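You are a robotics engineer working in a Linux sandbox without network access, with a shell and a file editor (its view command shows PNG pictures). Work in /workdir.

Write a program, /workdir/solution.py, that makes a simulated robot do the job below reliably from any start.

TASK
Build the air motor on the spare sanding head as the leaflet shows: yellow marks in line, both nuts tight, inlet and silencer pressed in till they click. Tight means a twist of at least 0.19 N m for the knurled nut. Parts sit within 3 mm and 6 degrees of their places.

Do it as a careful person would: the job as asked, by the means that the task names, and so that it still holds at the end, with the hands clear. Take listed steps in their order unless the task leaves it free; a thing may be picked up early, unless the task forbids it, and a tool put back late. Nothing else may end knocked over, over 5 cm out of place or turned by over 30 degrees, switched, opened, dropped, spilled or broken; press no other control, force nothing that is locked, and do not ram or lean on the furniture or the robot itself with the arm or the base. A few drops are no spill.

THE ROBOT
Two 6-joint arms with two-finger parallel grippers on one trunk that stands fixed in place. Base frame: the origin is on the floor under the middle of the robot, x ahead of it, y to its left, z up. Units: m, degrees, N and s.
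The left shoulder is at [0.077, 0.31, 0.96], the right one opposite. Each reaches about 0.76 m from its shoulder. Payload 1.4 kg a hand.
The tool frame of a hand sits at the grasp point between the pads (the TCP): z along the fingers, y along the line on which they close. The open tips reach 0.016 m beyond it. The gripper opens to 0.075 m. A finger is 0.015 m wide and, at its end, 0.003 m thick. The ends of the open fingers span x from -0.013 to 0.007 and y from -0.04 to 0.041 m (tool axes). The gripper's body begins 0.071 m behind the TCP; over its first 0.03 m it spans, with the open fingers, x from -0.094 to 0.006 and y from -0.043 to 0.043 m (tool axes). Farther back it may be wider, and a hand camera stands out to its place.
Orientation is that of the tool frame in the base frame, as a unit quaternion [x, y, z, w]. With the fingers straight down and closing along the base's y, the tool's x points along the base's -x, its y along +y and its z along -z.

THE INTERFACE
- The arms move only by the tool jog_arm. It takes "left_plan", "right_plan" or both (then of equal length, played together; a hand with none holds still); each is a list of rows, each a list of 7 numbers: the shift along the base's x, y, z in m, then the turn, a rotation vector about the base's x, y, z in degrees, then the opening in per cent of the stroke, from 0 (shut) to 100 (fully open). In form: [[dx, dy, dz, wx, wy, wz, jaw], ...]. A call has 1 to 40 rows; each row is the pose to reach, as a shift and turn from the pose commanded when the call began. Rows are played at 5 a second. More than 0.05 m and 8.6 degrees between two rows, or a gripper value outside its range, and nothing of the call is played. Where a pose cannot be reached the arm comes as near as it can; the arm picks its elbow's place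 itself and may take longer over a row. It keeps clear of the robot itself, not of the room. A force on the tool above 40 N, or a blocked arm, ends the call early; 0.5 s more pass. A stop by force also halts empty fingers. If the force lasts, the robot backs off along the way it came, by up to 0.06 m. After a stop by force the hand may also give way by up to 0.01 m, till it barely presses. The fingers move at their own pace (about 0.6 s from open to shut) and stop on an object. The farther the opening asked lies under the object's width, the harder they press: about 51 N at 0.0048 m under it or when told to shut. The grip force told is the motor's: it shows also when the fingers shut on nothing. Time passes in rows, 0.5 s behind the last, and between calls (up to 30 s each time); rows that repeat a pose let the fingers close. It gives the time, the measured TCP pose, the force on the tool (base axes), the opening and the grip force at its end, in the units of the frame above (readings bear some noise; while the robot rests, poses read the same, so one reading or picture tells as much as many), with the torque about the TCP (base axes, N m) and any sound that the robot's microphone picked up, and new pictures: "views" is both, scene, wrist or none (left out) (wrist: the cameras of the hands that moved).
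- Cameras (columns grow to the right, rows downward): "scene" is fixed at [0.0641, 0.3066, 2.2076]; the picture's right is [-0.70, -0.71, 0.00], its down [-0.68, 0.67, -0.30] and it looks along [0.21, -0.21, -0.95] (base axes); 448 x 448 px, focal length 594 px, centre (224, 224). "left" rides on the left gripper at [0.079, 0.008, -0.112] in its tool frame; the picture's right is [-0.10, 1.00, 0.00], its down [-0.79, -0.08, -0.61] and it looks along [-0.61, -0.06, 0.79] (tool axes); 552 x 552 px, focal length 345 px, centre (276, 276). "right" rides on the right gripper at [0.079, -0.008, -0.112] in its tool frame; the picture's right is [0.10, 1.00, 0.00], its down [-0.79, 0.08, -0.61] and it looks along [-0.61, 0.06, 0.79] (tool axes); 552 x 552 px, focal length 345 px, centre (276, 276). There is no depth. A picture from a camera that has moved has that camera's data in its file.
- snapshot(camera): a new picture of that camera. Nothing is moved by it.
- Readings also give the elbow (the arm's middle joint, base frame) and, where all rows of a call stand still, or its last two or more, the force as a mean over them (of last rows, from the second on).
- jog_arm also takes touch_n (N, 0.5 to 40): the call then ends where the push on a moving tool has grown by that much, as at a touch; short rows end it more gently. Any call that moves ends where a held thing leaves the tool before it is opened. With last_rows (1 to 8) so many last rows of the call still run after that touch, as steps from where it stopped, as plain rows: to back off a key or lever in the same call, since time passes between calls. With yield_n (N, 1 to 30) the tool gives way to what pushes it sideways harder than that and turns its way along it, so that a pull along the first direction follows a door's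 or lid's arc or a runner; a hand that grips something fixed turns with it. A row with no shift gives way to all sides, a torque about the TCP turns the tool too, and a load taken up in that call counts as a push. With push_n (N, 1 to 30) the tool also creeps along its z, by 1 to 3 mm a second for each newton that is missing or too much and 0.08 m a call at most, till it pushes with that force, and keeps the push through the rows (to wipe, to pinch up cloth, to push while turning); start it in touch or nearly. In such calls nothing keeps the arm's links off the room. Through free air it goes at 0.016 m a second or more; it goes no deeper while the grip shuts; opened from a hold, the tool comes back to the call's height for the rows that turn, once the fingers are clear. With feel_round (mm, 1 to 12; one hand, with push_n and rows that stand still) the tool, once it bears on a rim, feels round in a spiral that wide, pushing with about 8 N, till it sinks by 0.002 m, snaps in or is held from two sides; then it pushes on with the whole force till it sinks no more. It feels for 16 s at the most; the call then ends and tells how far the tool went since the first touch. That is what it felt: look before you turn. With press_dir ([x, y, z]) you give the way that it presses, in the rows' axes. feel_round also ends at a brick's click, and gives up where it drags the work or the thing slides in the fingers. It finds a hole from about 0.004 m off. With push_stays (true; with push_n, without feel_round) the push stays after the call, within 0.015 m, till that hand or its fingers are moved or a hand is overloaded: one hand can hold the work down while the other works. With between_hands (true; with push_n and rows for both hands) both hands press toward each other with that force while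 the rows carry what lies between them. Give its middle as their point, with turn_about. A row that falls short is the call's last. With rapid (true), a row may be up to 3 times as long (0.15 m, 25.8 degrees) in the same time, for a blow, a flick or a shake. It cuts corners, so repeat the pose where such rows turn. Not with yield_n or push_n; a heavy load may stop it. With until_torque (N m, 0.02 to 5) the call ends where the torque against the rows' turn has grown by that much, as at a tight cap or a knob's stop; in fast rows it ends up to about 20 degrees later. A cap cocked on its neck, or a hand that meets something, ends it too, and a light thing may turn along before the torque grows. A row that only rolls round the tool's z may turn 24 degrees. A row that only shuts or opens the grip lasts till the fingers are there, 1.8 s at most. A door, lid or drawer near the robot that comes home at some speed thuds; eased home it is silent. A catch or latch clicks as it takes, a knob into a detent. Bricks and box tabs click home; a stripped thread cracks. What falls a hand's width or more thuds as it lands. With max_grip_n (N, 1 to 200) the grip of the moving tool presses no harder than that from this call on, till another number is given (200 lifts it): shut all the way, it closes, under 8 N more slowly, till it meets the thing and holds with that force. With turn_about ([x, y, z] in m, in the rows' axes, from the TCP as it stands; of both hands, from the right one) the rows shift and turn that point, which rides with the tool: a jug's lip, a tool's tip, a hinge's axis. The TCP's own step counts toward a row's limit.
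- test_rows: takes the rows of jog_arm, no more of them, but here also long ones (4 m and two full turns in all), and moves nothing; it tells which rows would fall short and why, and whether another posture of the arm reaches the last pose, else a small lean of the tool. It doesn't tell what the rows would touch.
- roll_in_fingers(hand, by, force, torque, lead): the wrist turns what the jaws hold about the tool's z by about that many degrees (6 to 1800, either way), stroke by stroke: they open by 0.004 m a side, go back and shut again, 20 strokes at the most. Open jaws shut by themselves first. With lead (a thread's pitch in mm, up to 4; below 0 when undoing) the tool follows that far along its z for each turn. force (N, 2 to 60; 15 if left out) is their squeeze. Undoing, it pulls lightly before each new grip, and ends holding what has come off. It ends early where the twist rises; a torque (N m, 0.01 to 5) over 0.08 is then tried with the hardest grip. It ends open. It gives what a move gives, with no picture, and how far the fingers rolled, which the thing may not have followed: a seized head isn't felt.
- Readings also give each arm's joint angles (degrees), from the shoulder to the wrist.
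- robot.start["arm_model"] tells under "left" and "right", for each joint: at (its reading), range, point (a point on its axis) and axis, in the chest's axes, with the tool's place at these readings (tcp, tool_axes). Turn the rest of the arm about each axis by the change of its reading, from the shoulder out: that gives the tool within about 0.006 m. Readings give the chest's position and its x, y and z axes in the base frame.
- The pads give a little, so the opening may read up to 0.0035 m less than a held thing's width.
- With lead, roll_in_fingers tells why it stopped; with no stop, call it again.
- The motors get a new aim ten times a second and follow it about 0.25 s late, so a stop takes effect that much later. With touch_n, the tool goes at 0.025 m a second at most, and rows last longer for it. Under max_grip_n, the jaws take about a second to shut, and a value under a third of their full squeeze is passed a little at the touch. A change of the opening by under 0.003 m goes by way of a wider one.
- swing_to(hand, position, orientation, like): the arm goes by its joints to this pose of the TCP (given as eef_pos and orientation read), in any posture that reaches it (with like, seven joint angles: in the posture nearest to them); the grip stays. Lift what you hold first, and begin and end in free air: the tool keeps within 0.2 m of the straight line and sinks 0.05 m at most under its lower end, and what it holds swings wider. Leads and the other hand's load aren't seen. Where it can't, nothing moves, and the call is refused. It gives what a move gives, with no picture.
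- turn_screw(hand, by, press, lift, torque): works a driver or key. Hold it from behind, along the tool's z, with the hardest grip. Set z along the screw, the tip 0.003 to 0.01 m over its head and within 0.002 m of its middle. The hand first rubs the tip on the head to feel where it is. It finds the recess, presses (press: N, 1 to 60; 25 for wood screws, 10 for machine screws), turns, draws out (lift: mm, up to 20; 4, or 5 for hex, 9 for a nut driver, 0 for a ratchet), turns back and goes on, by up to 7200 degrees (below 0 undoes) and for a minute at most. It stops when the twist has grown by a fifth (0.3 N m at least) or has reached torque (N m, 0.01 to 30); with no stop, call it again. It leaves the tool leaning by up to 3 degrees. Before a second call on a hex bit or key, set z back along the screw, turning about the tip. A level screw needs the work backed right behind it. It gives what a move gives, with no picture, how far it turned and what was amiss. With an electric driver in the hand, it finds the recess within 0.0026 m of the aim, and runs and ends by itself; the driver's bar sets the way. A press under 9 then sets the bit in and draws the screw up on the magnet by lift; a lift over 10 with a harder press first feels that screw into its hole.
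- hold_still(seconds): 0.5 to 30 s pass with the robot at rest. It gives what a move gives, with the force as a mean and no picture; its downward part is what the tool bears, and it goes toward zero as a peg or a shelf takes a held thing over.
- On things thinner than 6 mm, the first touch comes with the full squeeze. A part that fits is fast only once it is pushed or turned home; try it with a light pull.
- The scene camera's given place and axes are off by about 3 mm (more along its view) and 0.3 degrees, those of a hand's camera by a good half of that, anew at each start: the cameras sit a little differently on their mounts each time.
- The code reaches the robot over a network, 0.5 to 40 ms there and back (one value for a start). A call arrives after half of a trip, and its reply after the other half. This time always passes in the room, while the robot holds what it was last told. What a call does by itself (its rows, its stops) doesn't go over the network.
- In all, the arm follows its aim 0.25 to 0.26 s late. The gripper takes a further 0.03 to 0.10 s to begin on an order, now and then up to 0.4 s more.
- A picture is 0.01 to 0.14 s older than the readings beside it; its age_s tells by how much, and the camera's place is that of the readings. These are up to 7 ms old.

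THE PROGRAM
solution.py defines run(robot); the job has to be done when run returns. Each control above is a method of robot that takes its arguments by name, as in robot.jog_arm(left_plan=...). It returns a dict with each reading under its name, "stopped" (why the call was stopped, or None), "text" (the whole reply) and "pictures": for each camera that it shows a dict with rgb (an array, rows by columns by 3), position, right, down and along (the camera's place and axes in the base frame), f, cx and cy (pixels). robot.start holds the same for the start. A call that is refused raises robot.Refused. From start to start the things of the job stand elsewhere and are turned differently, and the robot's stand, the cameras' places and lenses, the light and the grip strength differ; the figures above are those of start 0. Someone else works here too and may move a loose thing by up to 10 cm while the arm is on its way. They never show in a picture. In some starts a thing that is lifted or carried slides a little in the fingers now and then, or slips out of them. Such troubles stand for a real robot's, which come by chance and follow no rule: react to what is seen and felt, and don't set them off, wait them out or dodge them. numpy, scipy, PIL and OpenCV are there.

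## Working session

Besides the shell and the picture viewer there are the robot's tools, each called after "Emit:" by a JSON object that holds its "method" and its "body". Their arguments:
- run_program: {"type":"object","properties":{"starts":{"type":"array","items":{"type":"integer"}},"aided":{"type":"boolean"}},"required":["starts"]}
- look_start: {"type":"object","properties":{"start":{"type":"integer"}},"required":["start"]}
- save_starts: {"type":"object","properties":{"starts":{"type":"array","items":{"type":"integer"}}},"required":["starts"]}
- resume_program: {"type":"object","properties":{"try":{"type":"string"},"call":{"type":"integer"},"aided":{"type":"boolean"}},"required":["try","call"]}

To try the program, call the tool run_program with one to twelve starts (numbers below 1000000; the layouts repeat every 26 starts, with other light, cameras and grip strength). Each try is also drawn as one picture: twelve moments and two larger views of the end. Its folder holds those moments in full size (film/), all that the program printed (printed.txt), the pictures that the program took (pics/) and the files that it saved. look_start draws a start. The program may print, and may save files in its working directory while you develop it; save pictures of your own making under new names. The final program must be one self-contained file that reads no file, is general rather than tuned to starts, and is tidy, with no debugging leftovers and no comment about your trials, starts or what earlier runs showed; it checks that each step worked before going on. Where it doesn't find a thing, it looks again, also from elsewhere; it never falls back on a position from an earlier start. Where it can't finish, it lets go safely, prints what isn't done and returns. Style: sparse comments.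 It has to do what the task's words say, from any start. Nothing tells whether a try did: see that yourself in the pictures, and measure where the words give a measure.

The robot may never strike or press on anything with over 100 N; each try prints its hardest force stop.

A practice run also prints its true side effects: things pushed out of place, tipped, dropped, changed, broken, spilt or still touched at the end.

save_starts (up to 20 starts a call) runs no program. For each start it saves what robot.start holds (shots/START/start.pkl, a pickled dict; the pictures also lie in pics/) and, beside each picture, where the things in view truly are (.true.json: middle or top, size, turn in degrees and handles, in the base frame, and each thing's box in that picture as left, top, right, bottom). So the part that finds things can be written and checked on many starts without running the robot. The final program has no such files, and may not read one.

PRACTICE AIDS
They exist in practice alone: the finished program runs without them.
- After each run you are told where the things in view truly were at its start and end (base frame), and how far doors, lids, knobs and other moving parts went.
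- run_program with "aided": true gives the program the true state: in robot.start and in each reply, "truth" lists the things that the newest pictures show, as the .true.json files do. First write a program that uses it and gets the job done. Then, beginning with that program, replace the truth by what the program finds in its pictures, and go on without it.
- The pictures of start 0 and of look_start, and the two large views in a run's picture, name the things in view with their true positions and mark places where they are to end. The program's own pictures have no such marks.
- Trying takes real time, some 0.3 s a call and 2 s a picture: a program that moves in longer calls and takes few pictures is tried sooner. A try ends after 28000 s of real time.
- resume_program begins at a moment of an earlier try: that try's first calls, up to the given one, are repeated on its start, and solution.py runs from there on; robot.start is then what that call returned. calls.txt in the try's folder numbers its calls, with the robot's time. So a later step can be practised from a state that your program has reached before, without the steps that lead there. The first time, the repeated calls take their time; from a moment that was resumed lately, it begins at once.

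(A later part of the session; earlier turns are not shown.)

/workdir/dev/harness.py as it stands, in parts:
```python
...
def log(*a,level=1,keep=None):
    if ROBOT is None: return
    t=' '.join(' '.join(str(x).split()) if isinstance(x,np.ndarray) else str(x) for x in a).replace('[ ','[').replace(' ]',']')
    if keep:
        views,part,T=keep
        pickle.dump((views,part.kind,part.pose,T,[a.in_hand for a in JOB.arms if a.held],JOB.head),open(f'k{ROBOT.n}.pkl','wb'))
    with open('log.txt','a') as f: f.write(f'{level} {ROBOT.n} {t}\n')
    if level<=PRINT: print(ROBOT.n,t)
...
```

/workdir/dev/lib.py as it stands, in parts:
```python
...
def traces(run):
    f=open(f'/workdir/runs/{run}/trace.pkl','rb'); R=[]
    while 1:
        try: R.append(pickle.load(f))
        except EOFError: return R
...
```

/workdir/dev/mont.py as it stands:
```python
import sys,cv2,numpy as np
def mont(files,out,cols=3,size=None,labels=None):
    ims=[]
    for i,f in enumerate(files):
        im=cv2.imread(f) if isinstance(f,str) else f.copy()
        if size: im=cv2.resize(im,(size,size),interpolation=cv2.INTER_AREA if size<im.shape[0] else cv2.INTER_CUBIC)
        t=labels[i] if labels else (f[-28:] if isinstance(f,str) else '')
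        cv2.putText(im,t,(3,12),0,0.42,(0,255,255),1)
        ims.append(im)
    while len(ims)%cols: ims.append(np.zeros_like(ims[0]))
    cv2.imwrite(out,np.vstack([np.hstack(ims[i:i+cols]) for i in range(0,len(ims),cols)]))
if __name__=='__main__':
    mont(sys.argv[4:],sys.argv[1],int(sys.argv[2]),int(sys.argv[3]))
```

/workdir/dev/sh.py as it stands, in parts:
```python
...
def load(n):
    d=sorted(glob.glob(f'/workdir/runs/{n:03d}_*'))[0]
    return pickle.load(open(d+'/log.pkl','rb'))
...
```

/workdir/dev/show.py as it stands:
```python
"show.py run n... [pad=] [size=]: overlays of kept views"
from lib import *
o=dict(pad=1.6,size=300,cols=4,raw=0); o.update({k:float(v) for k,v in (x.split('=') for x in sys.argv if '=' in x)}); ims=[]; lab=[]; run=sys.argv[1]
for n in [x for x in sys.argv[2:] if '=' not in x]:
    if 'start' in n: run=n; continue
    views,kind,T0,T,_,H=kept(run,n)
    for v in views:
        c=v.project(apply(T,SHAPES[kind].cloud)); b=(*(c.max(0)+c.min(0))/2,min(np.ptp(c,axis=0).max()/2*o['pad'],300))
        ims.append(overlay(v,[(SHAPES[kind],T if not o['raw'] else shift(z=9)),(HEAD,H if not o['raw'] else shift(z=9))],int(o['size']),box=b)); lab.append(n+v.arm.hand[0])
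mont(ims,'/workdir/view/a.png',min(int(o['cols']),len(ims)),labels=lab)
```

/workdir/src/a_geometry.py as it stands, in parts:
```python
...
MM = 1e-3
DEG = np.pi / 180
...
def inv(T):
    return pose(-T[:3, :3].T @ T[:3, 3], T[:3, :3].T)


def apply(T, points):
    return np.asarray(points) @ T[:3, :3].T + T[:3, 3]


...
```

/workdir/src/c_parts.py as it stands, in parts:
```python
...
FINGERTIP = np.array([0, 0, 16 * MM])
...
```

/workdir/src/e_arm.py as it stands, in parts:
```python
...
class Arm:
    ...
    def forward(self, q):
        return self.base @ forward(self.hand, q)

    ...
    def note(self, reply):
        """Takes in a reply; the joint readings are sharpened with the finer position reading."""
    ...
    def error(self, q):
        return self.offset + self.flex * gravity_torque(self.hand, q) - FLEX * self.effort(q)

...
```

Emit:
{"method": "run_program", "body": {"starts": [43,44,49,50,51,27,30,32,47,28,34,40], "aided": true}}

```text
start 43: the program ran to its end; ended at 711 s after 355 calls; force stops 2, the hardest at 40 N; side effects: am bearing1 is still touched; picture: runs/031_start43/film.png
truly, at the start (base frame, m): ball bearing middle [0.258, 0.015, 0.744], turned 173.0 degrees; ball bearing middle [0.297, -0.35, 0.744], turned -152.0 degrees; motor shaft middle [0.528, 0.298, 0.781], turned -93.0 degrees; end plate middle [0.33, 0.415, 0.745], turned 48.0 degrees; end plate middle [0.336, -0.492, 0.745], turned 46.0 degrees; rotor middle [0.717, 0.245, 0.755], turned 162.0 degrees; motor cylinder middle [0.512, 0.161, 0.755], turned 19.0 degrees; vane middle [0.426, 0.352, 0.761], turned -93.0 degrees; vane middle [0.458, 0.351, 0.761], turned -93.0 degrees; vane middle [0.49, 0.349, 0.761], turned -93.0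 degrees; vane middle [0.522, 0.347, 0.761], turned -93.0 degrees; vane middle [0.554, 0.346, 0.761], turned -93.0 degrees; motor cover middle [0.675, -0.427, 0.754], turned 164.0 degrees; washer middle [0.407, -0.315, 0.757], turned -90.0 degrees; washer middle [0.407, -0.359, 0.757], turned -90.0 degrees; knurled nut middle [0.253, -0.114, 0.749], turned -177.0 degrees
truly, at the end (base frame, m): ball bearing middle [0.44, -0.002, 0.806], turned -175.0 degrees; ball bearing middle [0.441, -0.003, 0.814], turned -47.0 degrees; end plate middle [0.33, 0.415, 0.745], turned 48.0 degrees; end plate middle [0.336, -0.492, 0.745], turned 46.0 degrees; rotor middle [0.717, 0.245, 0.755], turned 162.0 degrees; motor cylinder middle [0.512, 0.161, 0.755], turned 19.0 degrees; vane middle [0.458, 0.351, 0.761], turned -93.0 degrees; motor cover middle [0.675, -0.427, 0.754], turned 164.0 degrees; knurled nut middle [0.253, -0.114, 0.749], turned -177.0 degrees; knurled nut middle [0.258, -0.286, 0.749], turned -51.0 degrees; air inlet middle [0.293, -0.158, 0.762], turned 114.0 degrees; silencer middle [0.533, -0.248, 0.764], turned -173.0 degrees; vane block middle [0.489, 0.327, 0.754], turned -93.0 degrees; leaflet middle [0.725, -0.082, 0.873], turned -80.0 degrees; parts board middle [0.475, -0.337, 0.75], turned -90.0 degrees
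103 TROUBLE the left arm stopped on its way: None
206 TROUBLE the bearing did not go in
280 TROUBLE the bearing did not go in
355 TROUBLE the bearing did not go in
step 0 355     carried, entry = self.engage(arm, entry, min(6 * MM, place.entry - drop), place.mate)
                     ~~~~~~~~~~~^^^^^^^^^^^^^^^^^^^^^^^^^^^^^^^^^^^^^^^^^^^^^^^^^^^^^^^^^
  File "solution.py", line 1608, in engage
    raise Failure(f"the {part.kind} did not go in")
sol.Failure: the bearing did not go in

real 513 cpu 29

start 44: the program ran to its end; ended at 949 s after 551 calls; force stops 0; side effects: none; picture: runs/031_start44/film.png
truly, at the start (base frame, m): ball bearing middle [0.261, 0.226, 0.744], turned -163.0 degrees; ball bearing middle [0.197, -0.364, 0.744], turned 179.0 degrees; motor shaft middle [0.514, 0.286, 0.781], turned -114.0 degrees; end plate middle [0.232, -0.009, 0.745], turned 58.0 degrees; end plate middle [0.248, -0.198, 0.745], turned -83.0 degrees; rotor middle [0.312, 0.097, 0.755], turned -175.0 degrees; motor cylinder middle [0.418, 0.139, 0.755], turned -79.0 degrees; vane middle [0.438, 0.373, 0.761], turned -114.0 degrees; vane middle [0.467, 0.36, 0.761], turned -114.0 degrees; vane middle [0.497, 0.347, 0.761], turned -114.0 degrees; vane middle [0.526, 0.334, 0.761], turned -114.0 degrees; vane middle [0.555, 0.321, 0.761], turned -114.0 degrees; motor cover middle [0.485, -0.246, 0.754], turned 95.0 degrees; washer middle [0.269, -0.377, 0.757], turned -77.0 degrees; washer middle [0.278, -0.42, 0.757], turned -77.0 degrees; knurled nut middle [0.485, -0.38, 0.749], turned 160.0 degrees
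truly, at the end (base frame, m): ball bearing middle [0.197, -0.364, 0.744], turned 179.0 degrees; motor shaft middle [0.391, -0.052, 0.833], turned -165.0 degrees; end plate middle [0.232, -0.009, 0.745], turned 58.0 degrees; end plate middle [0.39, -0.052, 0.815], turned 90.0 degrees; rotor middle [0.391, -0.052, 0.835], turned -155.0 degrees; motor cylinder middle [0.39, -0.052, 0.835], turned -90.0 degrees; vane middle [0.376, -0.059, 0.835], turned -154.0 degrees; motor cover middle [0.485, -0.246, 0.754], turned 95.0 degrees; washer middle [0.269, -0.377, 0.757], turned -77.0 degrees; washer middle [0.278, -0.42, 0.757], turned -77.0 degrees; knurled nut middle [0.485, -0.38, 0.749], turned 160.0 degrees; knurled nut middle [0.34, -0.213, 0.749], turned 66.0 degrees; air inlet middle [0.34, -0.372, 0.77], turned -63.0 degrees; silencer middle [0.238, -0.142, 0.764], turned -141.0 degrees; parts board middle [0.34, -0.384, 0.75], turned -77.0 degrees; vane block middle [0.487, 0.327, 0.754], turned -113.0 degrees
303 TROUBLE the vane is not seen in its place
426 TROUBLE the vane did not go in
445 TROUBLE no vane is to be seen
483 TROUBLE no vane is to be seen
517 TROUBLE no vane is to be seen
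551 TROUBLE no vane is to be seen
step 9 551   File "solution.py", line 1850, in insert
    arm = self.fetch(place)
  File "solution.py", line 1828, in fetch
    raise Lost(f"no {kind} is to be seen")
sol.Lost: no vane is to be seen

real 1159 cpu 38

start 49: the program ran to its end; ended at 313 s after 243 calls; force stops 0; side effects: none; picture: runs/031_start49/film.png
truly, at the start (base frame, m): ball bearing middle [0.509, 0.127, 0.744], turned 64.0 degrees; ball bearing middle [0.411, -0.219, 0.744], turned -56.0 degrees; motor shaft middle [0.521, 0.264, 0.781], turned -85.0 degrees; end plate middle [0.312, 0.345, 0.745], turned -23.0 degrees; end plate middle [0.287, -0.103, 0.745], turned -58.0 degrees; rotor middle [0.741, 0.223, 0.755], turned -115.0 degrees; motor cylinder middle [0.373, 0.132, 0.755], turned -36.0 degrees; vane middle [0.413, 0.304, 0.761], turned -85.0 degrees; vane middle [0.445, 0.307, 0.761], turned -85.0 degrees; vane middle [0.54, 0.315, 0.761], turned -85.0 degrees; motor cover middle [0.259, -0.278, 0.754], turned 2.0 degrees; washer middle [0.46, -0.403, 0.757], turned -92.0 degrees; washer middle [0.459, -0.447, 0.757], turned -92.0 degrees; knurled nut middle [0.383, -0.302, 0.749], turned -73.0 degrees; knurled nut middle [0.495, -0.275, 0.749], turned 123.0 degrees; air inlet middle [0.384, -0.468, 0.762], turned 107.0 degrees
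truly, at the end (base frame, m): ball bearing middle [0.509, 0.127, 0.744], turned 64.0 degrees; motor shaft middle [0.44, -0.052, 0.833], turned -135.0 degrees; end plate middle [0.312, 0.345, 0.745], turned -23.0 degrees; end plate middle [0.44, -0.051, 0.815], turned -89.0 degrees; rotor middle [0.741, 0.223, 0.755], turned -115.0 degrees; motor cylinder middle [0.373, 0.132, 0.755], turned -36.0 degrees; vane middle [0.413, 0.304, 0.761], turned -85.0 degrees; vane middle [0.445, 0.307, 0.761], turned -85.0 degrees; vane middle [0.476, 0.309, 0.761], turned -85.0 degrees; vane middle [0.508, 0.312, 0.761], turned -85.0 degrees; vane middle [0.54, 0.315, 0.761], turned -85.0 degrees; motor cover middle [0.259, -0.278, 0.754], turned 2.0 degrees; washer middle [0.46, -0.403, 0.757], turned -92.0 degrees; washer middle [0.459, -0.447, 0.757], turned -92.0 degrees; knurled nut middle [0.383, -0.302, 0.749], turned -73.0 degrees; knurled nut middle [0.495, -0.275, 0.749], turned 123.0 degrees
139 TROUBLE no grasp takes the rotor to its place
175 TROUBLE no grasp takes the rotor to its place
209 TROUBLE no grasp takes the rotor to its place
243 TROUBLE no grasp takes the rotor to its place
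step 3 243   File "solution.py", line 1850, in insert
    arm = self.fetch(place)
  File "solution.py", line 1843, in fetch
    raise Failure(f"no grasp takes the {kind} to its place")
sol.Failure: no grasp takes the rotor to its place

real 168 cpu 14

start 50: the program ran to its end; ended at 1893 s after 1043 calls; force stops 1, the hardest at 40 N; side effects: none; picture: runs/031_start50/film.png
truly, at the start (base frame, m): ball bearing middle [0.333, 0.343, 0.744], turned -176.0 degrees; ball bearing middle [0.639, -0.104, 0.744], turned 47.0 degrees; motor shaft middle [0.572, 0.429, 0.781], turned -84.0 degrees; end plate middle [0.32, 0.209, 0.745], turned -16.0 degrees; end plate middle [0.311, 0.027, 0.745], turned -76.0 degrees; rotor middle [0.478, 0.565, 0.755], turned 74.0 degrees; motor cylinder middle [0.548, 0.32, 0.755], turned 27.0 degrees; vane middle [0.463, 0.466, 0.761], turned -84.0 degrees; vane middle [0.495, 0.469, 0.761], turned -84.0 degrees; vane middle [0.527, 0.473, 0.761], turned -84.0 degrees; vane middle [0.559, 0.476, 0.761], turned -84.0 degrees; vane middle [0.591, 0.48, 0.761], turned -84.0 degrees; motor cover middle [0.352, -0.177, 0.754], turned 174.0 degrees; washer middle [0.457, -0.215, 0.757], turned -90.0 degrees; washer middle [0.457, -0.259, 0.757], turned -90.0 degrees; knurled nut middle [0.5, -0.054, 0.749], turned -129.0 degrees
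truly, at the end (base frame, m): end plate middle [0.49, 0.098, 0.855], turned 90.0 degrees; end plate middle [0.49, 0.098, 0.815], turned 90.0 degrees; motor cylinder middle [0.49, 0.098, 0.835], turned -90.0 degrees; motor cover middle [0.49, 0.098, 0.873], turned -90.0 degrees; knurled nut middle [0.49, 0.134, 0.886], turned -145.0 degrees; knurled nut middle [0.49, 0.062, 0.886], turned -107.0 degrees; air inlet middle [0.629, -0.295, 0.748], turned -80.0 degrees; silencer middle [0.605, -0.107, 0.748], turned 138.0 degrees; parts board middle [0.525, -0.237, 0.75], turned -90.0 degrees; vane block middle [0.528, 0.451, 0.754], turned -83.0 degrees
425 TROUBLE the bearing did not go in
610 TROUBLE the washer did not go in
927 TROUBLE the fingers missed the inlet
967 TROUBLE the inlet is not where it was
1005 TROUBLE the inlet is not where it was
1043 TROUBLE the inlet is not where it was
step 19 1043     self.relocate(arm, part, 14 * MM)
    ~~~~~~~~~~~~~^^^^^^^^^^^^^^^^^^^^
  File "solution.py", line 1483, in relocate
    raise Lost(f"the {part.kind} is not where it was")
sol.Lost: the inlet is not where it was

real 2167 cpu 52

start 51: the program ran to its end; ended at 2024 s after 1358 calls; force stops 0; side effects: none; picture: runs/031_start51/film.png
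truly, at the start (base frame, m): ball bearing middle [0.321, 0.202, 0.744], turned -24.0 degrees; ball bearing middle [0.315, -0.091, 0.744], turned -175.0 degrees; motor shaft middle [0.599, 0.278, 0.781], turned -85.0 degrees; end plate middle [0.541, 0.116, 0.745], turned -132.0 degrees; end plate middle [0.325, -0.373, 0.745], turned 170.0 degrees; rotor middle [0.696, 0.312, 0.755], turned -179.0 degrees; motor cylinder middle [0.404, 0.262, 0.755], turned -63.0 degrees; vane middle [0.491, 0.317, 0.761], turned -85.0 degrees; vane middle [0.523, 0.32, 0.761], turned -85.0 degrees; vane middle [0.555, 0.323, 0.761], turned -85.0 degrees; vane middle [0.587, 0.326, 0.761], turned -85.0 degrees; vane middle [0.619, 0.329, 0.761], turned -85.0 degrees; motor cover middle [0.515, -0.254, 0.754], turned -50.0 degrees; washer middle [0.446, -0.375, 0.757], turned -94.0 degrees; washer middle [0.443, -0.419, 0.757], turned -94.0 degrees; knurled nut middle [0.79, -0.403, 0.749], turned -8.0 degrees
truly, at the end (base frame, m): end plate middle [0.49, -0.052, 0.855], turned 90.0 degrees; end plate middle [0.49, -0.052, 0.815], turned 90.0 degrees; motor cylinder middle [0.49, -0.052, 0.835], turned -90.0 degrees; motor cover middle [0.49, -0.052, 0.873], turned -90.0 degrees; washer middle [0.49, -0.087, 0.877], turned -40.0 degrees; knurled nut middle [0.79, -0.403, 0.749], turned -8.0 degrees; knurled nut middle [0.49, -0.016, 0.886], turned 81.0 degrees; air inlet middle [0.331, -0.227, 0.762], turned -82.0 degrees; silencer middle [0.407, -0.404, 0.764], turned 39.0 degrees; vane block middle [0.556, 0.301, 0.754], turned -84.0 degrees; parts board middle [0.512, -0.401, 0.75], turned -94.0 degrees
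309 TROUBLE the plate is not where it was
465 TROUBLE the washer is not where it was
1099 TROUBLE the nut does not get tight
1254 TROUBLE no grasp takes the nut to its place
1290 TROUBLE no grasp takes the nut to its place
1324 TROUBLE no grasp takes the nut to its place
1358 TROUBLE no grasp takes the nut to its place
step 17 1358   File "solution.py", line 1850, in insert
    arm = self.fetch(place)
  File "solution.py", line 1843, in fetch
    raise Failure(f"no grasp takes the {kind} to its place")
sol.Failure: no grasp takes the nut to its place

real 1955 cpu 51

start 27: the program ran to its end; ended at 1373 s after 818 calls; force stops 0; side effects: none; picture: runs/031_start27/film.png
truly, at the start (base frame, m): ball bearing middle [0.261, -0.044, 0.744], turned 109.0 degrees; ball bearing middle [0.389, -0.104, 0.744], turned -152.0 degrees; motor shaft middle [0.533, 0.366, 0.781], turned -98.0 degrees; end plate middle [0.319, 0.408, 0.745], turned 47.0 degrees; end plate middle [0.563, -0.413, 0.745], turned 178.0 degrees; rotor middle [0.67, 0.376, 0.755], turned -160.0 degrees; motor cylinder middle [0.398, 0.262, 0.755], turned 116.0 degrees; vane middle [0.437, 0.429, 0.761], turned -98.0 degrees; vane middle [0.469, 0.425, 0.761], turned -98.0 degrees; vane middle [0.5, 0.42, 0.761], turned -98.0 degrees; vane middle [0.532, 0.416, 0.761], turned -98.0 degrees; vane middle [0.564, 0.412, 0.761], turned -98.0 degrees; motor cover middle [0.309, -0.397, 0.754], turned 154.0 degrees; washer middle [0.417, -0.25, 0.757], turned -91.0 degrees; washer middle [0.416, -0.294, 0.757], turned -91.0 degrees; knurled nut middle [0.318, -0.21, 0.749], turned 152.0 degrees
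truly, at the end (base frame, m): end plate middle [0.44, 0.048, 0.815], turned -90.0 degrees; end plate middle [0.44, 0.048, 0.855], turned -90.0 degrees; motor cylinder middle [0.44, 0.048, 0.835], turned -90.0 degrees; motor cover middle [0.44, 0.048, 0.873], turned -91.0 degrees; knurled nut middle [0.44, 0.084, 0.886], turned 133.0 degrees; knurled nut middle [0.534, 0.009, 0.759], turned -23.0 degrees; air inlet middle [0.305, -0.069, 0.762], turned -46.0 degrees; silencer middle [0.551, -0.219, 0.764], turned -166.0 degrees; leaflet middle [0.713, 0.032, 0.873], turned -100.0 degrees; parts board middle [0.485, -0.273, 0.75], turned -91.0 degrees; vane block middle [0.497, 0.398, 0.754], turned -98.0 degrees
412 TROUBLE the cover is not where it was
556 TROUBLE no free way for the left arm
704 TROUBLE the nut is not where it was
742 TROUBLE the nut is not where it was
780 TROUBLE the nut is not where it was
818 TROUBLE the nut is not where it was
step 17 818     self.relocate(arm, part, 14 * MM)
    ~~~~~~~~~~~~~^^^^^^^^^^^^^^^^^^^^
  File "solution.py", line 1483, in relocate
    raise Lost(f"the {part.kind} is not where it was")
sol.Lost: the nut is not where it was

real 1299 cpu 46

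start 30: the program ran to its end; ended at 477 s after 319 calls; force stops 0; side effects: none; picture: runs/031_start30/film.png
truly, at the start (base frame, m): ball bearing middle [0.377, 0.055, 0.744], turned -160.0 degrees; ball bearing middle [0.385, -0.131, 0.744], turned -114.0 degrees; motor shaft middle [0.63, 0.247, 0.781], turned -62.0 degrees; end plate middle [0.378, 0.269, 0.745], turned 25.0 degrees; end plate middle [0.499, -0.216, 0.745], turned -103.0 degrees; rotor middle [0.431, 0.172, 0.755], turned -177.0 degrees; motor cylinder middle [0.555, 0.492, 0.755], turned -172.0 degrees; vane middle [0.515, 0.242, 0.761], turned -62.0 degrees; vane middle [0.6, 0.287, 0.761], turned -62.0 degrees; vane middle [0.628, 0.302, 0.761], turned -62.0 degrees; motor cover middle [0.395, -0.298, 0.754], turned -180.0 degrees; washer middle [0.615, -0.223, 0.757], turned -77.0 degrees; washer middle [0.625, -0.266, 0.757], turned -77.0 degrees; knurled nut middle [0.372, -0.038, 0.749], turned 4.0 degrees; knurled nut middle [0.742, -0.328, 0.749], turned -135.0 degrees; air inlet middle [0.473, -0.206, 0.772], turned 147.0 degrees
truly, at the end (base frame, m): ball bearing middle [0.385, -0.131, 0.744], turned -114.0 degrees; motor shaft middle [0.54, -0.002, 0.833], turned -86.0 degrees; end plate middle [0.539, -0.002, 0.815], turned -90.0 degrees; end plate middle [0.499, -0.216, 0.745], turned -103.0 degrees; rotor middle [0.54, -0.002, 0.835], turned -164.0 degrees; motor cylinder middle [0.54, -0.002, 0.835], turned -90.0 degrees; vane middle [0.515, 0.242, 0.761], turned -62.0 degrees; vane middle [0.572, 0.272, 0.761], turned -62.0 degrees; vane middle [0.6, 0.287, 0.761], turned -62.0 degrees; vane middle [0.628, 0.302, 0.761], turned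 -62.0 degrees; motor cover middle [0.395, -0.298, 0.754], turned -180.0 degrees; washer middle [0.615, -0.223, 0.757], turned -77.0 degrees; washer middle [0.625, -0.266, 0.757], turned -77.0 degrees; knurled nut middle [0.372, -0.038, 0.749], turned 4.0 degrees; knurled nut middle [0.742, -0.328, 0.749], turned -135.0 degrees; air inlet middle [0.473, -0.206, 0.772], turned 147.0 degrees
160 TROUBLE the rotor is not seen in the fingers
236 TROUBLE the cylinder is not where it was
301 TROUBLE no free way for the right arm
  return _methods._mean(a, axis=axis, dtype=dtype,
  ret = ret.dtype.type(ret / rcount)
step 5 319     return step()
  File "solution.py", line 1888, in vane
    turns = [slot @ rot_z(a) @ inv(slot) for a in np.linspace(0, angle, 2 + int(abs(angle) / (4 * DEG)))]
                                                                            ~~~^^^^^^^^^^^^^^^^^^^^^^^^
ValueError: cannot convert float NaN to integer

real 291 cpu 18

start 32: the program ran to its end; ended at 902 s after 428 calls; force stops 1, the hardest at 40 N; side effects: am vane3 is still touched; picture: runs/031_start32/film.png
truly, at the start (base frame, m): ball bearing middle [0.245, -0.081, 0.744], turned -16.0 degrees; ball bearing middle [0.47, -0.496, 0.744], turned -75.0 degrees; motor shaft middle [0.558, 0.256, 0.781], turned -92.0 degrees; end plate middle [0.363, 0.116, 0.745], turned 69.0 degrees; end plate middle [0.414, -0.248, 0.745], turned -103.0 degrees; rotor middle [0.366, 0.264, 0.755], turned -164.0 degrees; motor cylinder middle [0.502, 0.163, 0.755], turned -140.0 degrees; vane middle [0.455, 0.309, 0.761], turned -92.0 degrees; vane middle [0.487, 0.308, 0.761], turned -92.0 degrees; vane middle [0.519, 0.307, 0.761], turned -92.0 degrees; vane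 middle [0.551, 0.306, 0.761], turned -92.0 degrees; vane middle [0.583, 0.305, 0.761], turned -92.0 degrees; motor cover middle [0.539, -0.217, 0.754], turned 110.0 degrees; washer middle [0.303, -0.393, 0.757], turned -81.0 degrees; washer middle [0.309, -0.437, 0.757], turned -81.0 degrees; knurled nut middle [0.242, -0.184, 0.749], turned 7.0 degrees
truly, at the end (base frame, m): ball bearing middle [0.245, -0.081, 0.744], turned -16.0 degrees; motor shaft middle [0.44, -0.052, 0.833], turned -125.0 degrees; end plate middle [0.363, 0.116, 0.745], turned 69.0 degrees; end plate middle [0.44, -0.052, 0.815], turned -90.0 degrees; rotor middle [0.44, -0.052, 0.835], turned 49.0 degrees; motor cylinder middle [0.44, -0.052, 0.835], turned -90.0 degrees; vane middle [0.434, -0.073, 0.865], turned -95.0 degrees; vane middle [0.583, 0.305, 0.761], turned -92.0 degrees; motor cover middle [0.539, -0.217, 0.754], turned 110.0 degrees; washer middle [0.303, -0.393, 0.757], turned -81.0 degrees; washer middle [0.309, -0.437, 0.757], turned -81.0 degrees; knurled nut middle [0.242, -0.184, 0.749], turned 7.0 degrees; knurled nut middle [0.389, -0.192, 0.751], turned -153.0 degrees; air inlet middle [0.316, -0.276, 0.762], turned 101.0 degrees; silencer middle [0.595, -0.418, 0.764], turned 93.0 degrees; parts board middle [0.373, -0.404, 0.75], turned -81.0 degrees
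263 TROUBLE the vane did not go in
318 TROUBLE the vane did not go in
373 TROUBLE the vane did not go in
428 TROUBLE the vane did not go in
step 5 428     carried, entry = self.engage(arm, entry, min(6 * MM, place.entry - drop), place.mate)
                     ~~~~~~~~~~~^^^^^^^^^^^^^^^^^^^^^^^^^^^^^^^^^^^^^^^^^^^^^^^^^^^^^^^^^
  File "solution.py", line 1608, in engage
    raise Failure(f"the {part.kind} did not go in")
sol.Failure: the vane did not go in

real 1167 cpu 31

start 47: the program ran to its end; ended at 450 s after 286 calls; force stops 0; side effects: none; picture: runs/031_start47/film.png
truly, at the start (base frame, m): ball bearing middle [0.306, -0.127, 0.744], turned -98.0 degrees; ball bearing middle [0.514, -0.232, 0.744], turned 149.0 degrees; motor shaft middle [0.605, 0.229, 0.781], turned -82.0 degrees; end plate middle [0.742, 0.222, 0.745], turned -78.0 degrees; end plate middle [0.36, -0.293, 0.745], turned -129.0 degrees; rotor middle [0.369, 0.247, 0.755], turned 56.0 degrees; motor cylinder middle [0.426, 0.104, 0.755], turned -92.0 degrees; vane middle [0.495, 0.263, 0.761], turned -82.0 degrees; vane middle [0.527, 0.268, 0.761], turned -82.0 degrees; vane middle [0.558, 0.272, 0.761], turned -82.0 degrees; vane middle [0.59, 0.277, 0.761], turned -82.0 degrees; vane middle [0.622, 0.281, 0.761], turned -82.0 degrees; motor cover middle [0.607, -0.253, 0.754], turned 133.0 degrees; washer middle [0.538, -0.36, 0.757], turned -101.0 degrees; washer middle [0.529, -0.403, 0.757], turned -101.0 degrees; knurled nut middle [0.412, -0.435, 0.749], turned -102.0 degrees
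truly, at the end (base frame, m): ball bearing middle [0.514, -0.232, 0.744], turned 149.0 degrees; motor shaft middle [0.49, -0.102, 0.833], turned -113.0 degrees; end plate middle [0.742, 0.222, 0.745], turned -78.0 degrees; end plate middle [0.49, -0.102, 0.815], turned 90.0 degrees; rotor middle [0.49, -0.101, 0.835], turned 58.0 degrees; motor cylinder middle [0.49, -0.102, 0.835], turned -90.0 degrees; vane middle [0.494, 0.263, 0.761], turned -82.0 degrees; vane middle [0.526, 0.268, 0.761], turned -82.0 degrees; vane middle [0.558, 0.272, 0.761], turned -82.0 degrees; vane middle [0.621, 0.281, 0.761], turned -82.0 degrees; motor cover middle [0.607, -0.253, 0.754], turned 133.0 degrees; washer middle [0.538, -0.36, 0.757], turned -101.0 degrees; washer middle [0.529, -0.403, 0.757], turned -101.0 degrees; knurled nut middle [0.412, -0.435, 0.749], turned -102.0 degrees; knurled nut middle [0.398, -0.565, 0.749], turned 107.0 degrees; air inlet middle [0.457, -0.379, 0.762], turned 155.0 degrees
173 TROUBLE no free way for the right arm
248 TROUBLE the vane is not where it was
  return _methods._mean(a, axis=axis, dtype=dtype,
  ret = ret.dtype.type(ret / rcount)
step 6 286     return step()
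  File "solution.py", line 1888, in vane
    turns = [slot @ rot_z(a) @ inv(slot) for a in np.linspace(0, angle, 2 + int(abs(angle) / (4 * DEG)))]
                                                                            ~~~^^^^^^^^^^^^^^^^^^^^^^^^
ValueError: cannot convert float NaN to integer

real 293 cpu 20

start 28: the program crashed; ended at 32 s after 34 calls; force stops 0; side effects: none; picture: runs/031_start28/film.png
truly, at the start (base frame, m): ball bearing middle [0.385, -0.176, 0.744], turned -49.0 degrees; ball bearing middle [0.419, -0.261, 0.744], turned 32.0 degrees; motor shaft middle [0.641, 0.231, 0.781], turned -84.0 degrees; end plate middle [0.451, 0.127, 0.745], turned 11.0 degrees; end plate middle [0.387, 0.003, 0.745], turned 102.0 degrees; motor cylinder middle [0.443, 0.34, 0.755], turned 71.0 degrees; vane middle [0.533, 0.269, 0.761], turned -84.0 degrees; vane middle [0.565, 0.272, 0.761], turned -84.0 degrees; vane middle [0.597, 0.276, 0.761], turned -84.0 degrees; vane middle [0.629, 0.279, 0.761], turned -84.0 degrees; vane middle [0.661, 0.282, 0.761], turned -84.0 degrees; motor cover middle [0.622, -0.226, 0.754], turned 16.0 degrees; washer middle [0.486, -0.352, 0.757], turned -124.0 degrees; washer middle [0.461, -0.388, 0.757], turned -124.0 degrees; knurled nut middle [0.377, -0.324, 0.749], turned -121.0 degrees; knurled nut middle [0.508, -0.225, 0.749], turned -101.0 degrees
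truly, at the end (base frame, m): ball bearing middle [0.385, -0.176, 0.744], turned -49.0 degrees; ball bearing middle [0.419, -0.261, 0.744], turned 32.0 degrees; motor shaft middle [0.641, 0.231, 0.781], turned -84.0 degrees; end plate middle [0.451, 0.127, 0.745], turned 11.0 degrees; end plate middle [0.387, 0.003, 0.745], turned 102.0 degrees; rotor middle [0.554, 0.447, 0.755], turned 9.0 degrees; motor cylinder middle [0.443, 0.34, 0.755], turned 71.0 degrees; vane middle [0.597, 0.276, 0.761], turned -84.0 degrees; motor cover middle [0.622, -0.226, 0.754], turned 16.0 degrees; washer middle [0.486, -0.352, 0.757], turned -124.0 degrees; washer middle [0.461, -0.388, 0.757], turned -124.0 degrees; knurled nut middle [0.377, -0.324, 0.749], turned -121.0 degrees; knurled nut middle [0.508, -0.225, 0.749], turned -101.0 degrees; silencer middle [0.559, -0.366, 0.764], turned -68.0 degrees; parts board middle [0.53, -0.408, 0.75], turned -124.0 degrees; vane block middle [0.599, 0.254, 0.754], turned -84.0 degrees
Traceback (most recent call last):
  File "solution.py", line 2067, in run
    ROBOT=Counted(robot); JOB=Job(ROBOT); JOB.survey(); first=0
                                          ~~~~~~~~~~^^
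  File "solution.py", line 1694, in survey
    seen, self.head = look_round(arm, self.head)
                      ~~~~~~~~~~^^^^^^^^^^^^^^^^
  File "solution.py", line 1187, in look_round
    raise Failure("the sanding head was not found")
sol.Failure: the sanding head was not found

start 34: the program ran to its end; ended at 776 s after 520 calls; force stops 0; side effects: none; picture: runs/031_start34/film.png
truly, at the start (base frame, m): ball bearing middle [0.217, 0.299, 0.744], turned 158.0 degrees; ball bearing middle [0.27, -0.452, 0.744], turned 34.0 degrees; motor shaft middle [0.45, 0.328, 0.781], turned -89.0 degrees; end plate middle [0.214, 0.019, 0.745], turned -174.0 degrees; end plate middle [0.288, -0.172, 0.745], turned -98.0 degrees; rotor middle [0.519, 0.471, 0.755], turned -76.0 degrees; motor cylinder middle [0.412, 0.177, 0.755], turned -163.0 degrees; vane middle [0.345, 0.375, 0.761], turned -89.0 degrees; vane middle [0.377, 0.376, 0.761], turned -89.0 degrees; vane middle [0.409, 0.376, 0.761], turned -89.0 degrees; motor cover middle [0.467, -0.209, 0.754], turned 28.0 degrees; washer middle [0.351, -0.31, 0.757], turned -87.0 degrees; washer middle [0.354, -0.354, 0.757], turned -87.0 degrees; knurled nut middle [0.241, -0.087, 0.749], turned 87.0 degrees; knurled nut middle [0.593, -0.291, 0.749], turned 88.0 degrees; air inlet middle [0.292, -0.34, 0.762], turned 176.0 degrees
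truly, at the end (base frame, m): ball bearing middle [0.217, 0.299, 0.744], turned 158.0 degrees; end plate middle [0.214, 0.019, 0.745], turned -174.0 degrees; end plate middle [0.39, -0.001, 0.815], turned -90.0 degrees; rotor middle [0.389, -0.001, 0.835], turned -84.0 degrees; motor cylinder middle [0.39, -0.002, 0.835], turned -90.0 degrees; motor cover middle [0.467, -0.209, 0.754], turned 28.0 degrees; washer middle [0.351, -0.31, 0.757], turned -87.0 degrees; washer middle [0.354, -0.354, 0.757], turned -87.0 degrees; knurled nut middle [0.241, -0.087, 0.749], turned 87.0 degrees; knurled nut middle [0.593, -0.291, 0.749], turned 88.0 degrees; air inlet middle [0.292, -0.34, 0.762], turned 176.0 degrees; silencer middle [0.54, -0.296, 0.764], turned -13.0 degrees; vane block middle [0.41, 0.354, 0.754], turned -89.0 degrees; parts board middle [0.42, -0.328, 0.75], turned -87.0 degrees
197 TROUBLE no free way for the right arm
304 TROUBLE the vane is not where it was
414 TROUBLE the vane is not seen in its place
452 TROUBLE no vane is to be seen
486 TROUBLE no vane is to be seen
520 TROUBLE no vane is to be seen
step 9 520   File "solution.py", line 1850, in insert
    arm = self.fetch(place)
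  File "solution.py", line 1828, in fetch
    raise Lost(f"no {kind} is to be seen")
sol.Lost: no vane is to be seen

real 714 cpu 31

start 40: the program ran to its end; ended at 339 s after 271 calls; force stops 0; side effects: none; picture: runs/031_start40/film.png
truly, at the start (base frame, m): ball bearing middle [0.367, 0.139, 0.744], turned -101.0 degrees; ball bearing middle [0.384, -0.119, 0.744], turned -120.0 degrees; motor shaft middle [0.64, 0.25, 0.781], turned -91.0 degrees; end plate middle [0.406, 0.238, 0.745], turned 94.0 degrees; end plate middle [0.411, -0.198, 0.745], turned 1.0 degrees; rotor middle [0.367, 0.35, 0.755], turned 28.0 degrees; motor cylinder middle [0.802, 0.337, 0.755], turned 90.0 degrees; vane middle [0.601, 0.3, 0.761], turned -91.0 degrees; vane middle [0.633, 0.299, 0.761], turned -91.0 degrees; vane middle [0.665, 0.299, 0.761], turned -91.0 degrees; motor cover middle [0.556, -0.149, 0.754], turned 175.0 degrees; washer middle [0.549, -0.241, 0.757], turned -92.0 degrees; washer middle [0.547, -0.285, 0.757], turned -92.0 degrees; knurled nut middle [0.389, -0.115, 0.757], turned 90.0 degrees; knurled nut middle [0.47, -0.113, 0.749], turned 108.0 degrees; air inlet middle [0.473, -0.357, 0.762], turned -112.0 degrees
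truly, at the end (base frame, m): ball bearing middle [0.384, -0.119, 0.744], turned -120.0 degrees; motor shaft middle [0.54, 0.048, 0.833], turned -100.0 degrees; end plate middle [0.54, 0.048, 0.815], turned 90.0 degrees; end plate middle [0.411, -0.198, 0.745], turned 1.0 degrees; rotor middle [0.54, 0.048, 0.835], turned 15.0 degrees; motor cylinder middle [0.802, 0.337, 0.755], turned 90.0 degrees; vane middle [0.537, 0.301, 0.761], turned -91.0 degrees; vane middle [0.569, 0.301, 0.761], turned -91.0 degrees; vane middle [0.601, 0.3, 0.761], turned -91.0 degrees; vane middle [0.633, 0.299, 0.761], turned -91.0 degrees; vane middle [0.665, 0.299, 0.761], turned -91.0 degrees; motor cover middle [0.556, -0.149, 0.754], turned 175.0 degrees; washer middle [0.549, -0.241, 0.757], turned -92.0 degrees; washer middle [0.547, -0.285, 0.757], turned -92.0 degrees; knurled nut middle [0.389, -0.115, 0.757], turned 90.0 degrees; knurled nut middle [0.47, -0.113, 0.749], turned 108.0 degrees
166 TROUBLE no grasp takes the cylinder to its place
203 TROUBLE no grasp takes the cylinder to its place
237 TROUBLE no grasp takes the cylinder to its place
271 TROUBLE no grasp takes the cylinder to its place
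step 4 271   File "solution.py", line 1850, in insert
    arm = self.fetch(place)
  File "solution.py", line 1843, in fetch
    raise Failure(f"no grasp takes the {kind} to its place")
sol.Failure: no grasp takes the cylinder to its place

real 202 cpu 13
```

```bash
cd /workdir; wc -l solution.py; ls -lt --time-style=full-iso runs/031_start*/log.txt runs/031_start*/survey.pkl | awk '{print $7,$9}' | cut -c1-8,19- | paste - - -; cd dev; ./lg 031_start43 60 150 1 | cut -c1-150 | head -30
```

```text
2076 solution.py
17:26:32 runs/031_start50/log.txt	17:22:52 runs/031_start51/log.txt	17:13:21 runs/031_start27/log.txt
17:12:01 runs/031_start32/log.txt	17:09:47 runs/031_start44/log.txt	17:02:10 runs/031_start34/log.txt
17:01:05 runs/031_start43/log.txt	16:57:25 runs/031_start47/log.txt	16:56:34 runs/031_start30/log.txt
16:55:22 runs/031_start49/log.txt	16:55:17 runs/031_start40/log.txt	16:52:34 runs/031_start32/survey.pkl
16:52:34 runs/031_start49/survey.pkl	16:52:33 runs/031_start47/survey.pkl	16:52:32 runs/031_start43/survey.pkl
16:51:55 runs/031_start40/survey.pkl	16:51:43 runs/031_start30/survey.pkl	16:51:42 runs/031_start27/survey.pkl
16:50:27 runs/031_start44/survey.pkl	16:50:25 runs/031_start50/survey.pkl	16:50:17 runs/031_start51/survey.pkl
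16:50:16 runs/031_start34/survey.pkl		
68 STEP 0 0 84.2
68 FETCH bearing [.258 .015 .74] right 1.78 pitch 10
72 pick miss [1.2 .7 -.6] [.3 -.1 -.3]
76 width 24.7 27.1
83 engage [-.2 .5 -10.3 -3.4 -.5 0]
87 engage [-.3 2.7 -3.6 -4.8 -.3 0]
91 engage [-.8 -4.7 -.1 -1.3 0 0]
95 engage [-.7 2.2 2.1 1.5 .3 0]
100 inspect [-.1 0 3.1 -.2 .3 -.1] .55 167
100 PRESS bearing left 1.32 3.1
102 STOP stopped in row 8 (left hand): the force on the tool passed its limit at 40 N (the readings are from after the stop); the commanded pose is no
103 TROUBLE the left arm stopped on its way: None
141 FETCH bearing [.297 -.35 .74] right 1.76 pitch 10
145 pick miss [1.7 1.5 -1.4] [-.2 -.5 0]
```

```bash
cd /workdir/dev; ./lg 031_start43 76 104 3 | cut -c1-110 | grep -v tap; sed -n 100,104p ../runs/031_start43/calls.txt | cut -c1-200; python3 show.py 031_start43 83 87 95 100 pad=2.2 size=280
```

```text
76 width 24.7 27.1
81 land [-.06 -.3 .26 -.16 0 .04] [.4 -.4 1.3] q3 61
82 camera l [-.7 1.3 .5 .1 -.2 -.1] .9 301 5
83 camera r [-.1 .4 .1 -.1 -.1 -.2] .87 291 4
83 held [-.2 .2 0 -.5 -3.2 .1] .58 127
83 engage [-.2 .5 -10.3 -3.4 -.5 0]
84 land [-.16 .16 -.13 -.1 0 .27] [1.6 -.6 -.7] q3 57
86 camera l [-.8 1.3 .9 .1 -.2 0] .93 272 4
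87 camera r [0 .7 .6 0 -.2 -.2] .86 271 4
87 held [1.7 -.1 -5.6 -.2 -5.1 0] .66 114
87 engage [-.3 2.7 -3.6 -4.8 -.3 0]
88 land [-.01 .7 -1.58 1.17 -.28 .08] [1.1 -.3 1.3] q3 46
90 camera l [-1. .8 .6 0 -.2 -.1] .91 267 4
91 camera r [.1 .3 .5 -.1 -.1 -.1] .83 287 4
91 held [-2.9 .1 6.2 -.1 -.5 0] .68 98
91 engage [-.8 -4.7 -.1 -1.3 0 0]
92 land [-.17 -.01 1.19 -.6 .09 .32] [-1.1 -2.8 -4.9] q3 48
94 camera l [-1. .9 .8 .1 -.2 -.1] .92 268 5
95 camera r [.3 .3 .5 -.1 -.1 -.2] .81 272 5
95 held [0 -.1 .2 .2 .8 0] .77 91
95 engage [-.7 2.2 2.1 1.5 .3 0]
99 camera l [-1.2 1. 1.1 .1 -.2 -.1] .89 339 5
100 camera r [1.2 -.5 .5 .1 -.1 -.2] .79 356 4
100 inspect [-.1 0 3.1 -.2 .3 -.1] .55 167
100 PRESS bearing left 1.32 3.1
102 STOP stopped in row 8 (left hand): the force on the tool passed its limit at 40 N (the readings are from a
103 TROUBLE the left arm stopped on its way: None
100 148.6 s snapshot
101 153.7 s jog_arm
102 155.8 s jog_arm
103 156.6 s swing_to
104 158.9 s jog_arm
```

View /workdir/view/a.png

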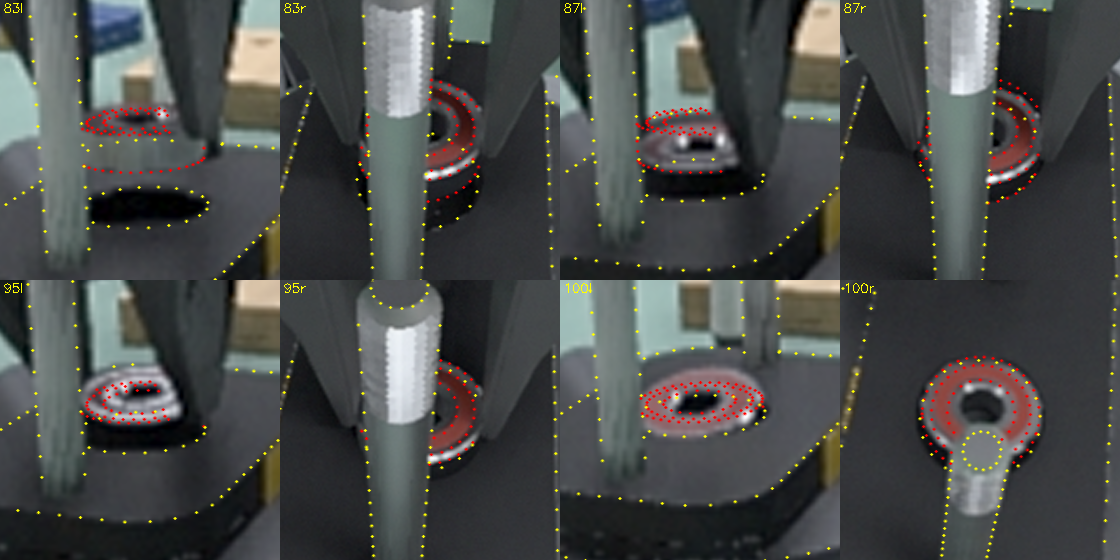

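```bash
cd /workdir/dev; cat >> lib.py <<'E'
def job_at(run,n):
    "the Job of the last checkpoint before call n"
    cks=[(int(f.split('_')[-1][:-4]),f) for f in glob.glob(f'/workdir/runs/{run}/ck*')]
    return pickle.load(open(max(c for c in cks if c[0]<=n)[1],'rb'))[0]
def walk(run,a,b,rows=()):
    J=job_at(run,a)
    for r in traces(run):
        if a<=r['n']<=b:
            arm=[x for x in J.arms if x.hand==r['h']][0]; arm.note(r['reply']); arm.command=r['c'][-1]; arm.force=r['force']; arm.force_point=r['fp']
            tip=lambda T:(apply(inv(J.head)@T,FINGERTIP)/MM).round(1)
            print(r['n'],r['h'][0],r['by'],len(r['c']),tip(arm.tool),(arm.q/DEG).round().astype(int),r['w'][:3],round(r['width']/MM,1),(r['reply']['stopped'] or '')[:30])
            if r['n'] in rows:
                for c in r['c']: print('    ',tip(arm.forward(c+arm.error(c+arm.offset))),(c/DEG).round().astype(int))
E
cat > w.py <<'E'
from lib import *
walk(sys.argv[1],int(sys.argv[2]),int(sys.argv[3]),[int(x) for x in sys.argv[4:]])
E
python3 w.py 031_start43 80 104 102
```

```text
80 r follow 19 [  0.6   0.8 171.7] [39 52 40 81  8 51] [-2.8 -2.7 -1.8] 24.7 
81 r follow 13 [ 0.4  1.  85.5] [40 52 61 61  8 51] [-2.  -2.5 -1.4] 24.7 
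84 r follow 7 [ 1.7  1.3 79.4] [41 55 57 64  5 50] [ 0.7  0.5 -1.2] 24.7 
85 r rub 37 [ 0.5  1.8 73.6] [41 55 57 63  5 49] [3.3 3.7 2.4] 24.7 
88 r follow 8 [ 1.4  4.1 76.2] [43 61 46 71  0 48] [-1.3 -1.2  0.3] 24.7 
89 r rub 38 [ 1.   5.6 75.9] [42 60 48 70  1 48] [-1.5 -2.1  2.2] 24.7 
92 r follow 8 [-0.9 -1.9 76.1] [42 60 48 71  0 48] [ 0.2 -0.9 -1. ] 24.7 
93 r rub 36 [ 1.1 -1.1 73.9] [42 61 48 71  0 48] [1.9 2.3 1.2] 24.7 
96 r relax 1 [ 1.8 -1.8 74. ] [42 61 48 71  0 48] [ 0.6 -0.4  0.2] 24.7 
97 r grip 2 [ 1.8 -2.1 74.1] [42 61 48 71  0 48] [-0.8 -1.2 -0.7] 36.1 
98 r follow 9 [  3.1  -2.3 167.5] [42 54 38 82 -1 48] [5.4 4.2 0.6] 36.1 
101 r follow 17 [-160.8  -91.   116. ] [ 48  -9 143  15 -11 -19] [-0.5 -0.4 -0.5] 74.7 
102 l follow 10 [-15.   47.6 109.7] [-35  26 102  25   0   0] [ 3.  -2.1  1.4] 0.0 stopped in row 8 (left hand): 
     [-69.4 160.3 109.5] [-16   6 128  20 -25 -39]
     [-55.  141.1 108.4] [-21  11 122  22 -19 -30]
     [-41.4 118.2 108. ] [-25  15 116  22 -14 -20]
     [-29.5  92.1 107. ] [-29  20 110  23  -8 -11]
     [-19.8  63.  105.4] [-33  24 104  24  -3  -2]
     [-12.5  31.4 103.1] [-37  28  99  25   2   7]
     [ -9.    8.1 101.3] [-40  31  94  25   6  14]
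     [ -7.9  -2.2 100.4] [-41  33  93  26   8  17]
     [ -7.9  -2.2 100.4] [-41  33  93  26   8  17]
     [ -7.5  -4.3 108.7] [-41  31  94  25   7  15]
104 r follow 9 [-160.9  -92.9  174.2] [ 48 -15 133  31 -11 -19] [ 0.4 -0.5 -2.5] 74.7 
```

```bash
cd /workdir/dev; cat > sm.py <<'E'
"sm.py run: per step engage looks / presses / troubles / last inspect z"
import sys,glob,re
K='be sh pl ro cy v1 v2 v3 v4 v5 pl be co w1 w2 n1 t1 n2 t2 in si'.split()
for d in sorted(glob.glob(f'/workdir/runs/{sys.argv[1]}_*')):
    try: L=open(d+'/log.txt').read()
    except: continue
    out=[]
    for b in L.split(' STEP ')[1:]:
        i=int(b.split()[0]); z=re.findall(r'inspect \[(.*?)\] (\S+)',b)
        out.append(K[i]+':'+str(max(b.count(' engage')-1,b.count(' stroke')))+'P'*b.count('PRESS')+'T'*b.count('TROUBLE')+'D'*(b.count('DETOUR')+b.count('ASIDE'))+'S'*b.count('STOP')+(f'({z[-1][0].split()[2]},{z[-1][1][1:]})' if z and (abs(float(z[-1][0].split()[2]))>.9 or float(z[-1][1])<.6) else ''))
    s=int(d.split('start')[1]); print(f'{s}/{s%26}',' '.join(out))
E
python3 sm.py 031; ./lg 031_start50 340 440 1 | cut -c1-70| grep -v "width\|pick" | head -24;  ./lg 031_start50 510 625 1 | cut -c1-70 | grep -v "width\|pick"| head -24
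```

```text
27/1 be:1 sh:1 pl:1 ro:1 cy:1D v1:3(1.4,.93) v2:3 v3:2 v4:3 v5:3 pl:1 be:1 co:1TDD w1:2 w2:3 n1:1T t1:18 n2:0TTTT
30/4 be:1 sh:1 pl:1 ro:1TS cy:1TTDDS v1:0
32/6 be:1 sh:1 pl:1 ro:1 cy:1SS v1:48TTTT
34/8 be:8 sh:2 pl:1 ro:1 cy:1T v1:1 v2:1 v3:2T(1.,.95) v4:1 v5:1TTTT(0.,.0)
40/14 be:1 sh:2 pl:1 ro:1 cy:0TTTT
43/17 be:40PTTTTSS(3.1,.55)
44/18 be:1 sh:1 pl:1 ro:1 cy:1 v1:3 v2:1(-1.6,.41) v3:13T v4:13T v5:0TTTT
47/21 be:3 sh:1 pl:1D ro:1TS cy:1 v1:1 v2:0T
49/23 be:2 sh:1 pl:1(1.,.94) ro:0TTTT
50/24 be:1 sh:1 pl:1 ro:1 cy:1 v1:1 v2:1 v3:1PS v4:1 v5:4 pl:1 be:20T co:1D w1:2 w2:13T n1:1 t1:17 n2:1 t2:18 in:0TTTT
51/25 be:1 sh:1 pl:1 ro:1 cy:1 v1:2 v2:1 v3:1(1.1,.74) v4:1(1.1,.45) v5:1 pl:1TD be:1 co:1D w1:1 w2:5T n1:1 t1:89TSSSSSSSSSSSSSSSSSSSSSSSSSSSSSSSSSSSSSSSSSSSSSSSSSSSSSSSSSSSSSSSSSSSSSSSSSSSSSSSSSSSSSSSSSSSSSSSSSSSSSSSSSSSSSSSSSSSSSSSSSSSSSSSSSSSSSSSSSS n2:0TTTT
348 engage [1.8 -.3 -3.6 -.6 -1.2 -.3]
351 engage [.5 -.8 9.3 -.3 -.8 .1]
352 slide [-.2 .8 5.7 0 0 .6] 9
353 slide [-.8 .8 -.2 .1 -.1 -.3] 0
358 inspect [-.3 0 0 -.1 .2 -.2] .87 298
358 STEP 11 588 None
358 FETCH bearing [.639 -.104 .74] right .53 pitch 40
379 engage [2.1 6.2 -8.9 .5 -1.2 0]
383 engage [-.9 2.5 -.9 -.7 .2 0]
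387 engage [-1.5 2.4 -1. -.7 -.2 0]
391 engage [-1. 2.8 -1. -.6 0 0]
395 engage [-1.3 4. -1.1 -.1 -.2 0]
399 engage [-1.2 2.5 -1.3 -.4 -.4 0]
403 engage [-1.6 2.2 -1.3 -.5 -.3 0]
407 engage [-2.1 2.5 -1.4 -.4 .3 0]
411 engage [-.6 2. -1.2 -.4 -.3 0]
415 engage [-1.7 2.3 -1.2 -.5 0 0]
419 engage [-1.1 2.2 -1.3 -.2 -.2 0]
423 engage [-1.7 2.9 -1. -.5 -.4 0]
425 TROUBLE the bearing did not go in
434 engage [.8 2.9 -15.3 .4 -.9 0]
438 engage [.2 1.7 -.6 -.7 -.1 0]
514 inspect [-.2 0 .4 -.1 .1 .8] .75 471
514 STEP 13 1174 None
514 FETCH washer [.457 -.215 .756] right 1.6 pitch 45
533 engage [4.3 4.5 -1.4 -.1 -.1 0]
537 engage [2.2 3. 2.1 -1.3 1.3 0]
541 engage [1.1 .7 11.4 -.3 -.2 0]
546 inspect [0 -.2 .3 .1 -.4 0] .96 75
546 STEP 14 1236 None
546 FETCH washer [.46 -.26 .756] right 1.77 pitch 40
564 engage [3.4 4.6 -4.1 .4 -.6 0]
568 engage [1.6 3.2 2.6 -.5 .3 0]
572 engage [.9 4.4 2.3 -.3 .1 0]
576 engage [1.3 4.6 2.3 -.1 -.3 0]
580 engage [.7 4.2 2.2 .3 -.2 0]
584 engage [1.9 3.9 2.1 .3 -.5 0]
588 engage [1.1 4.4 2.2 -.6 .3 0]
592 engage [1.1 4.9 2.2 -.1 .1 0]
596 engage [1.3 3.9 2.3 .1 -.6 0]
600 engage [2.2 5.1 2.7 -.5 .2 0]
604 engage [1.2 4.6 2.6 .3 -.2 0]
608 engage [1.9 4.7 2.6 -.2 -.2 0]
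610 TROUBLE the washer did not go in
619 engage [2.6 3.3 -12.8 -.5 .5 0]
624 engage [1.6 1.2 9.8 -.4 -.8 0]
```

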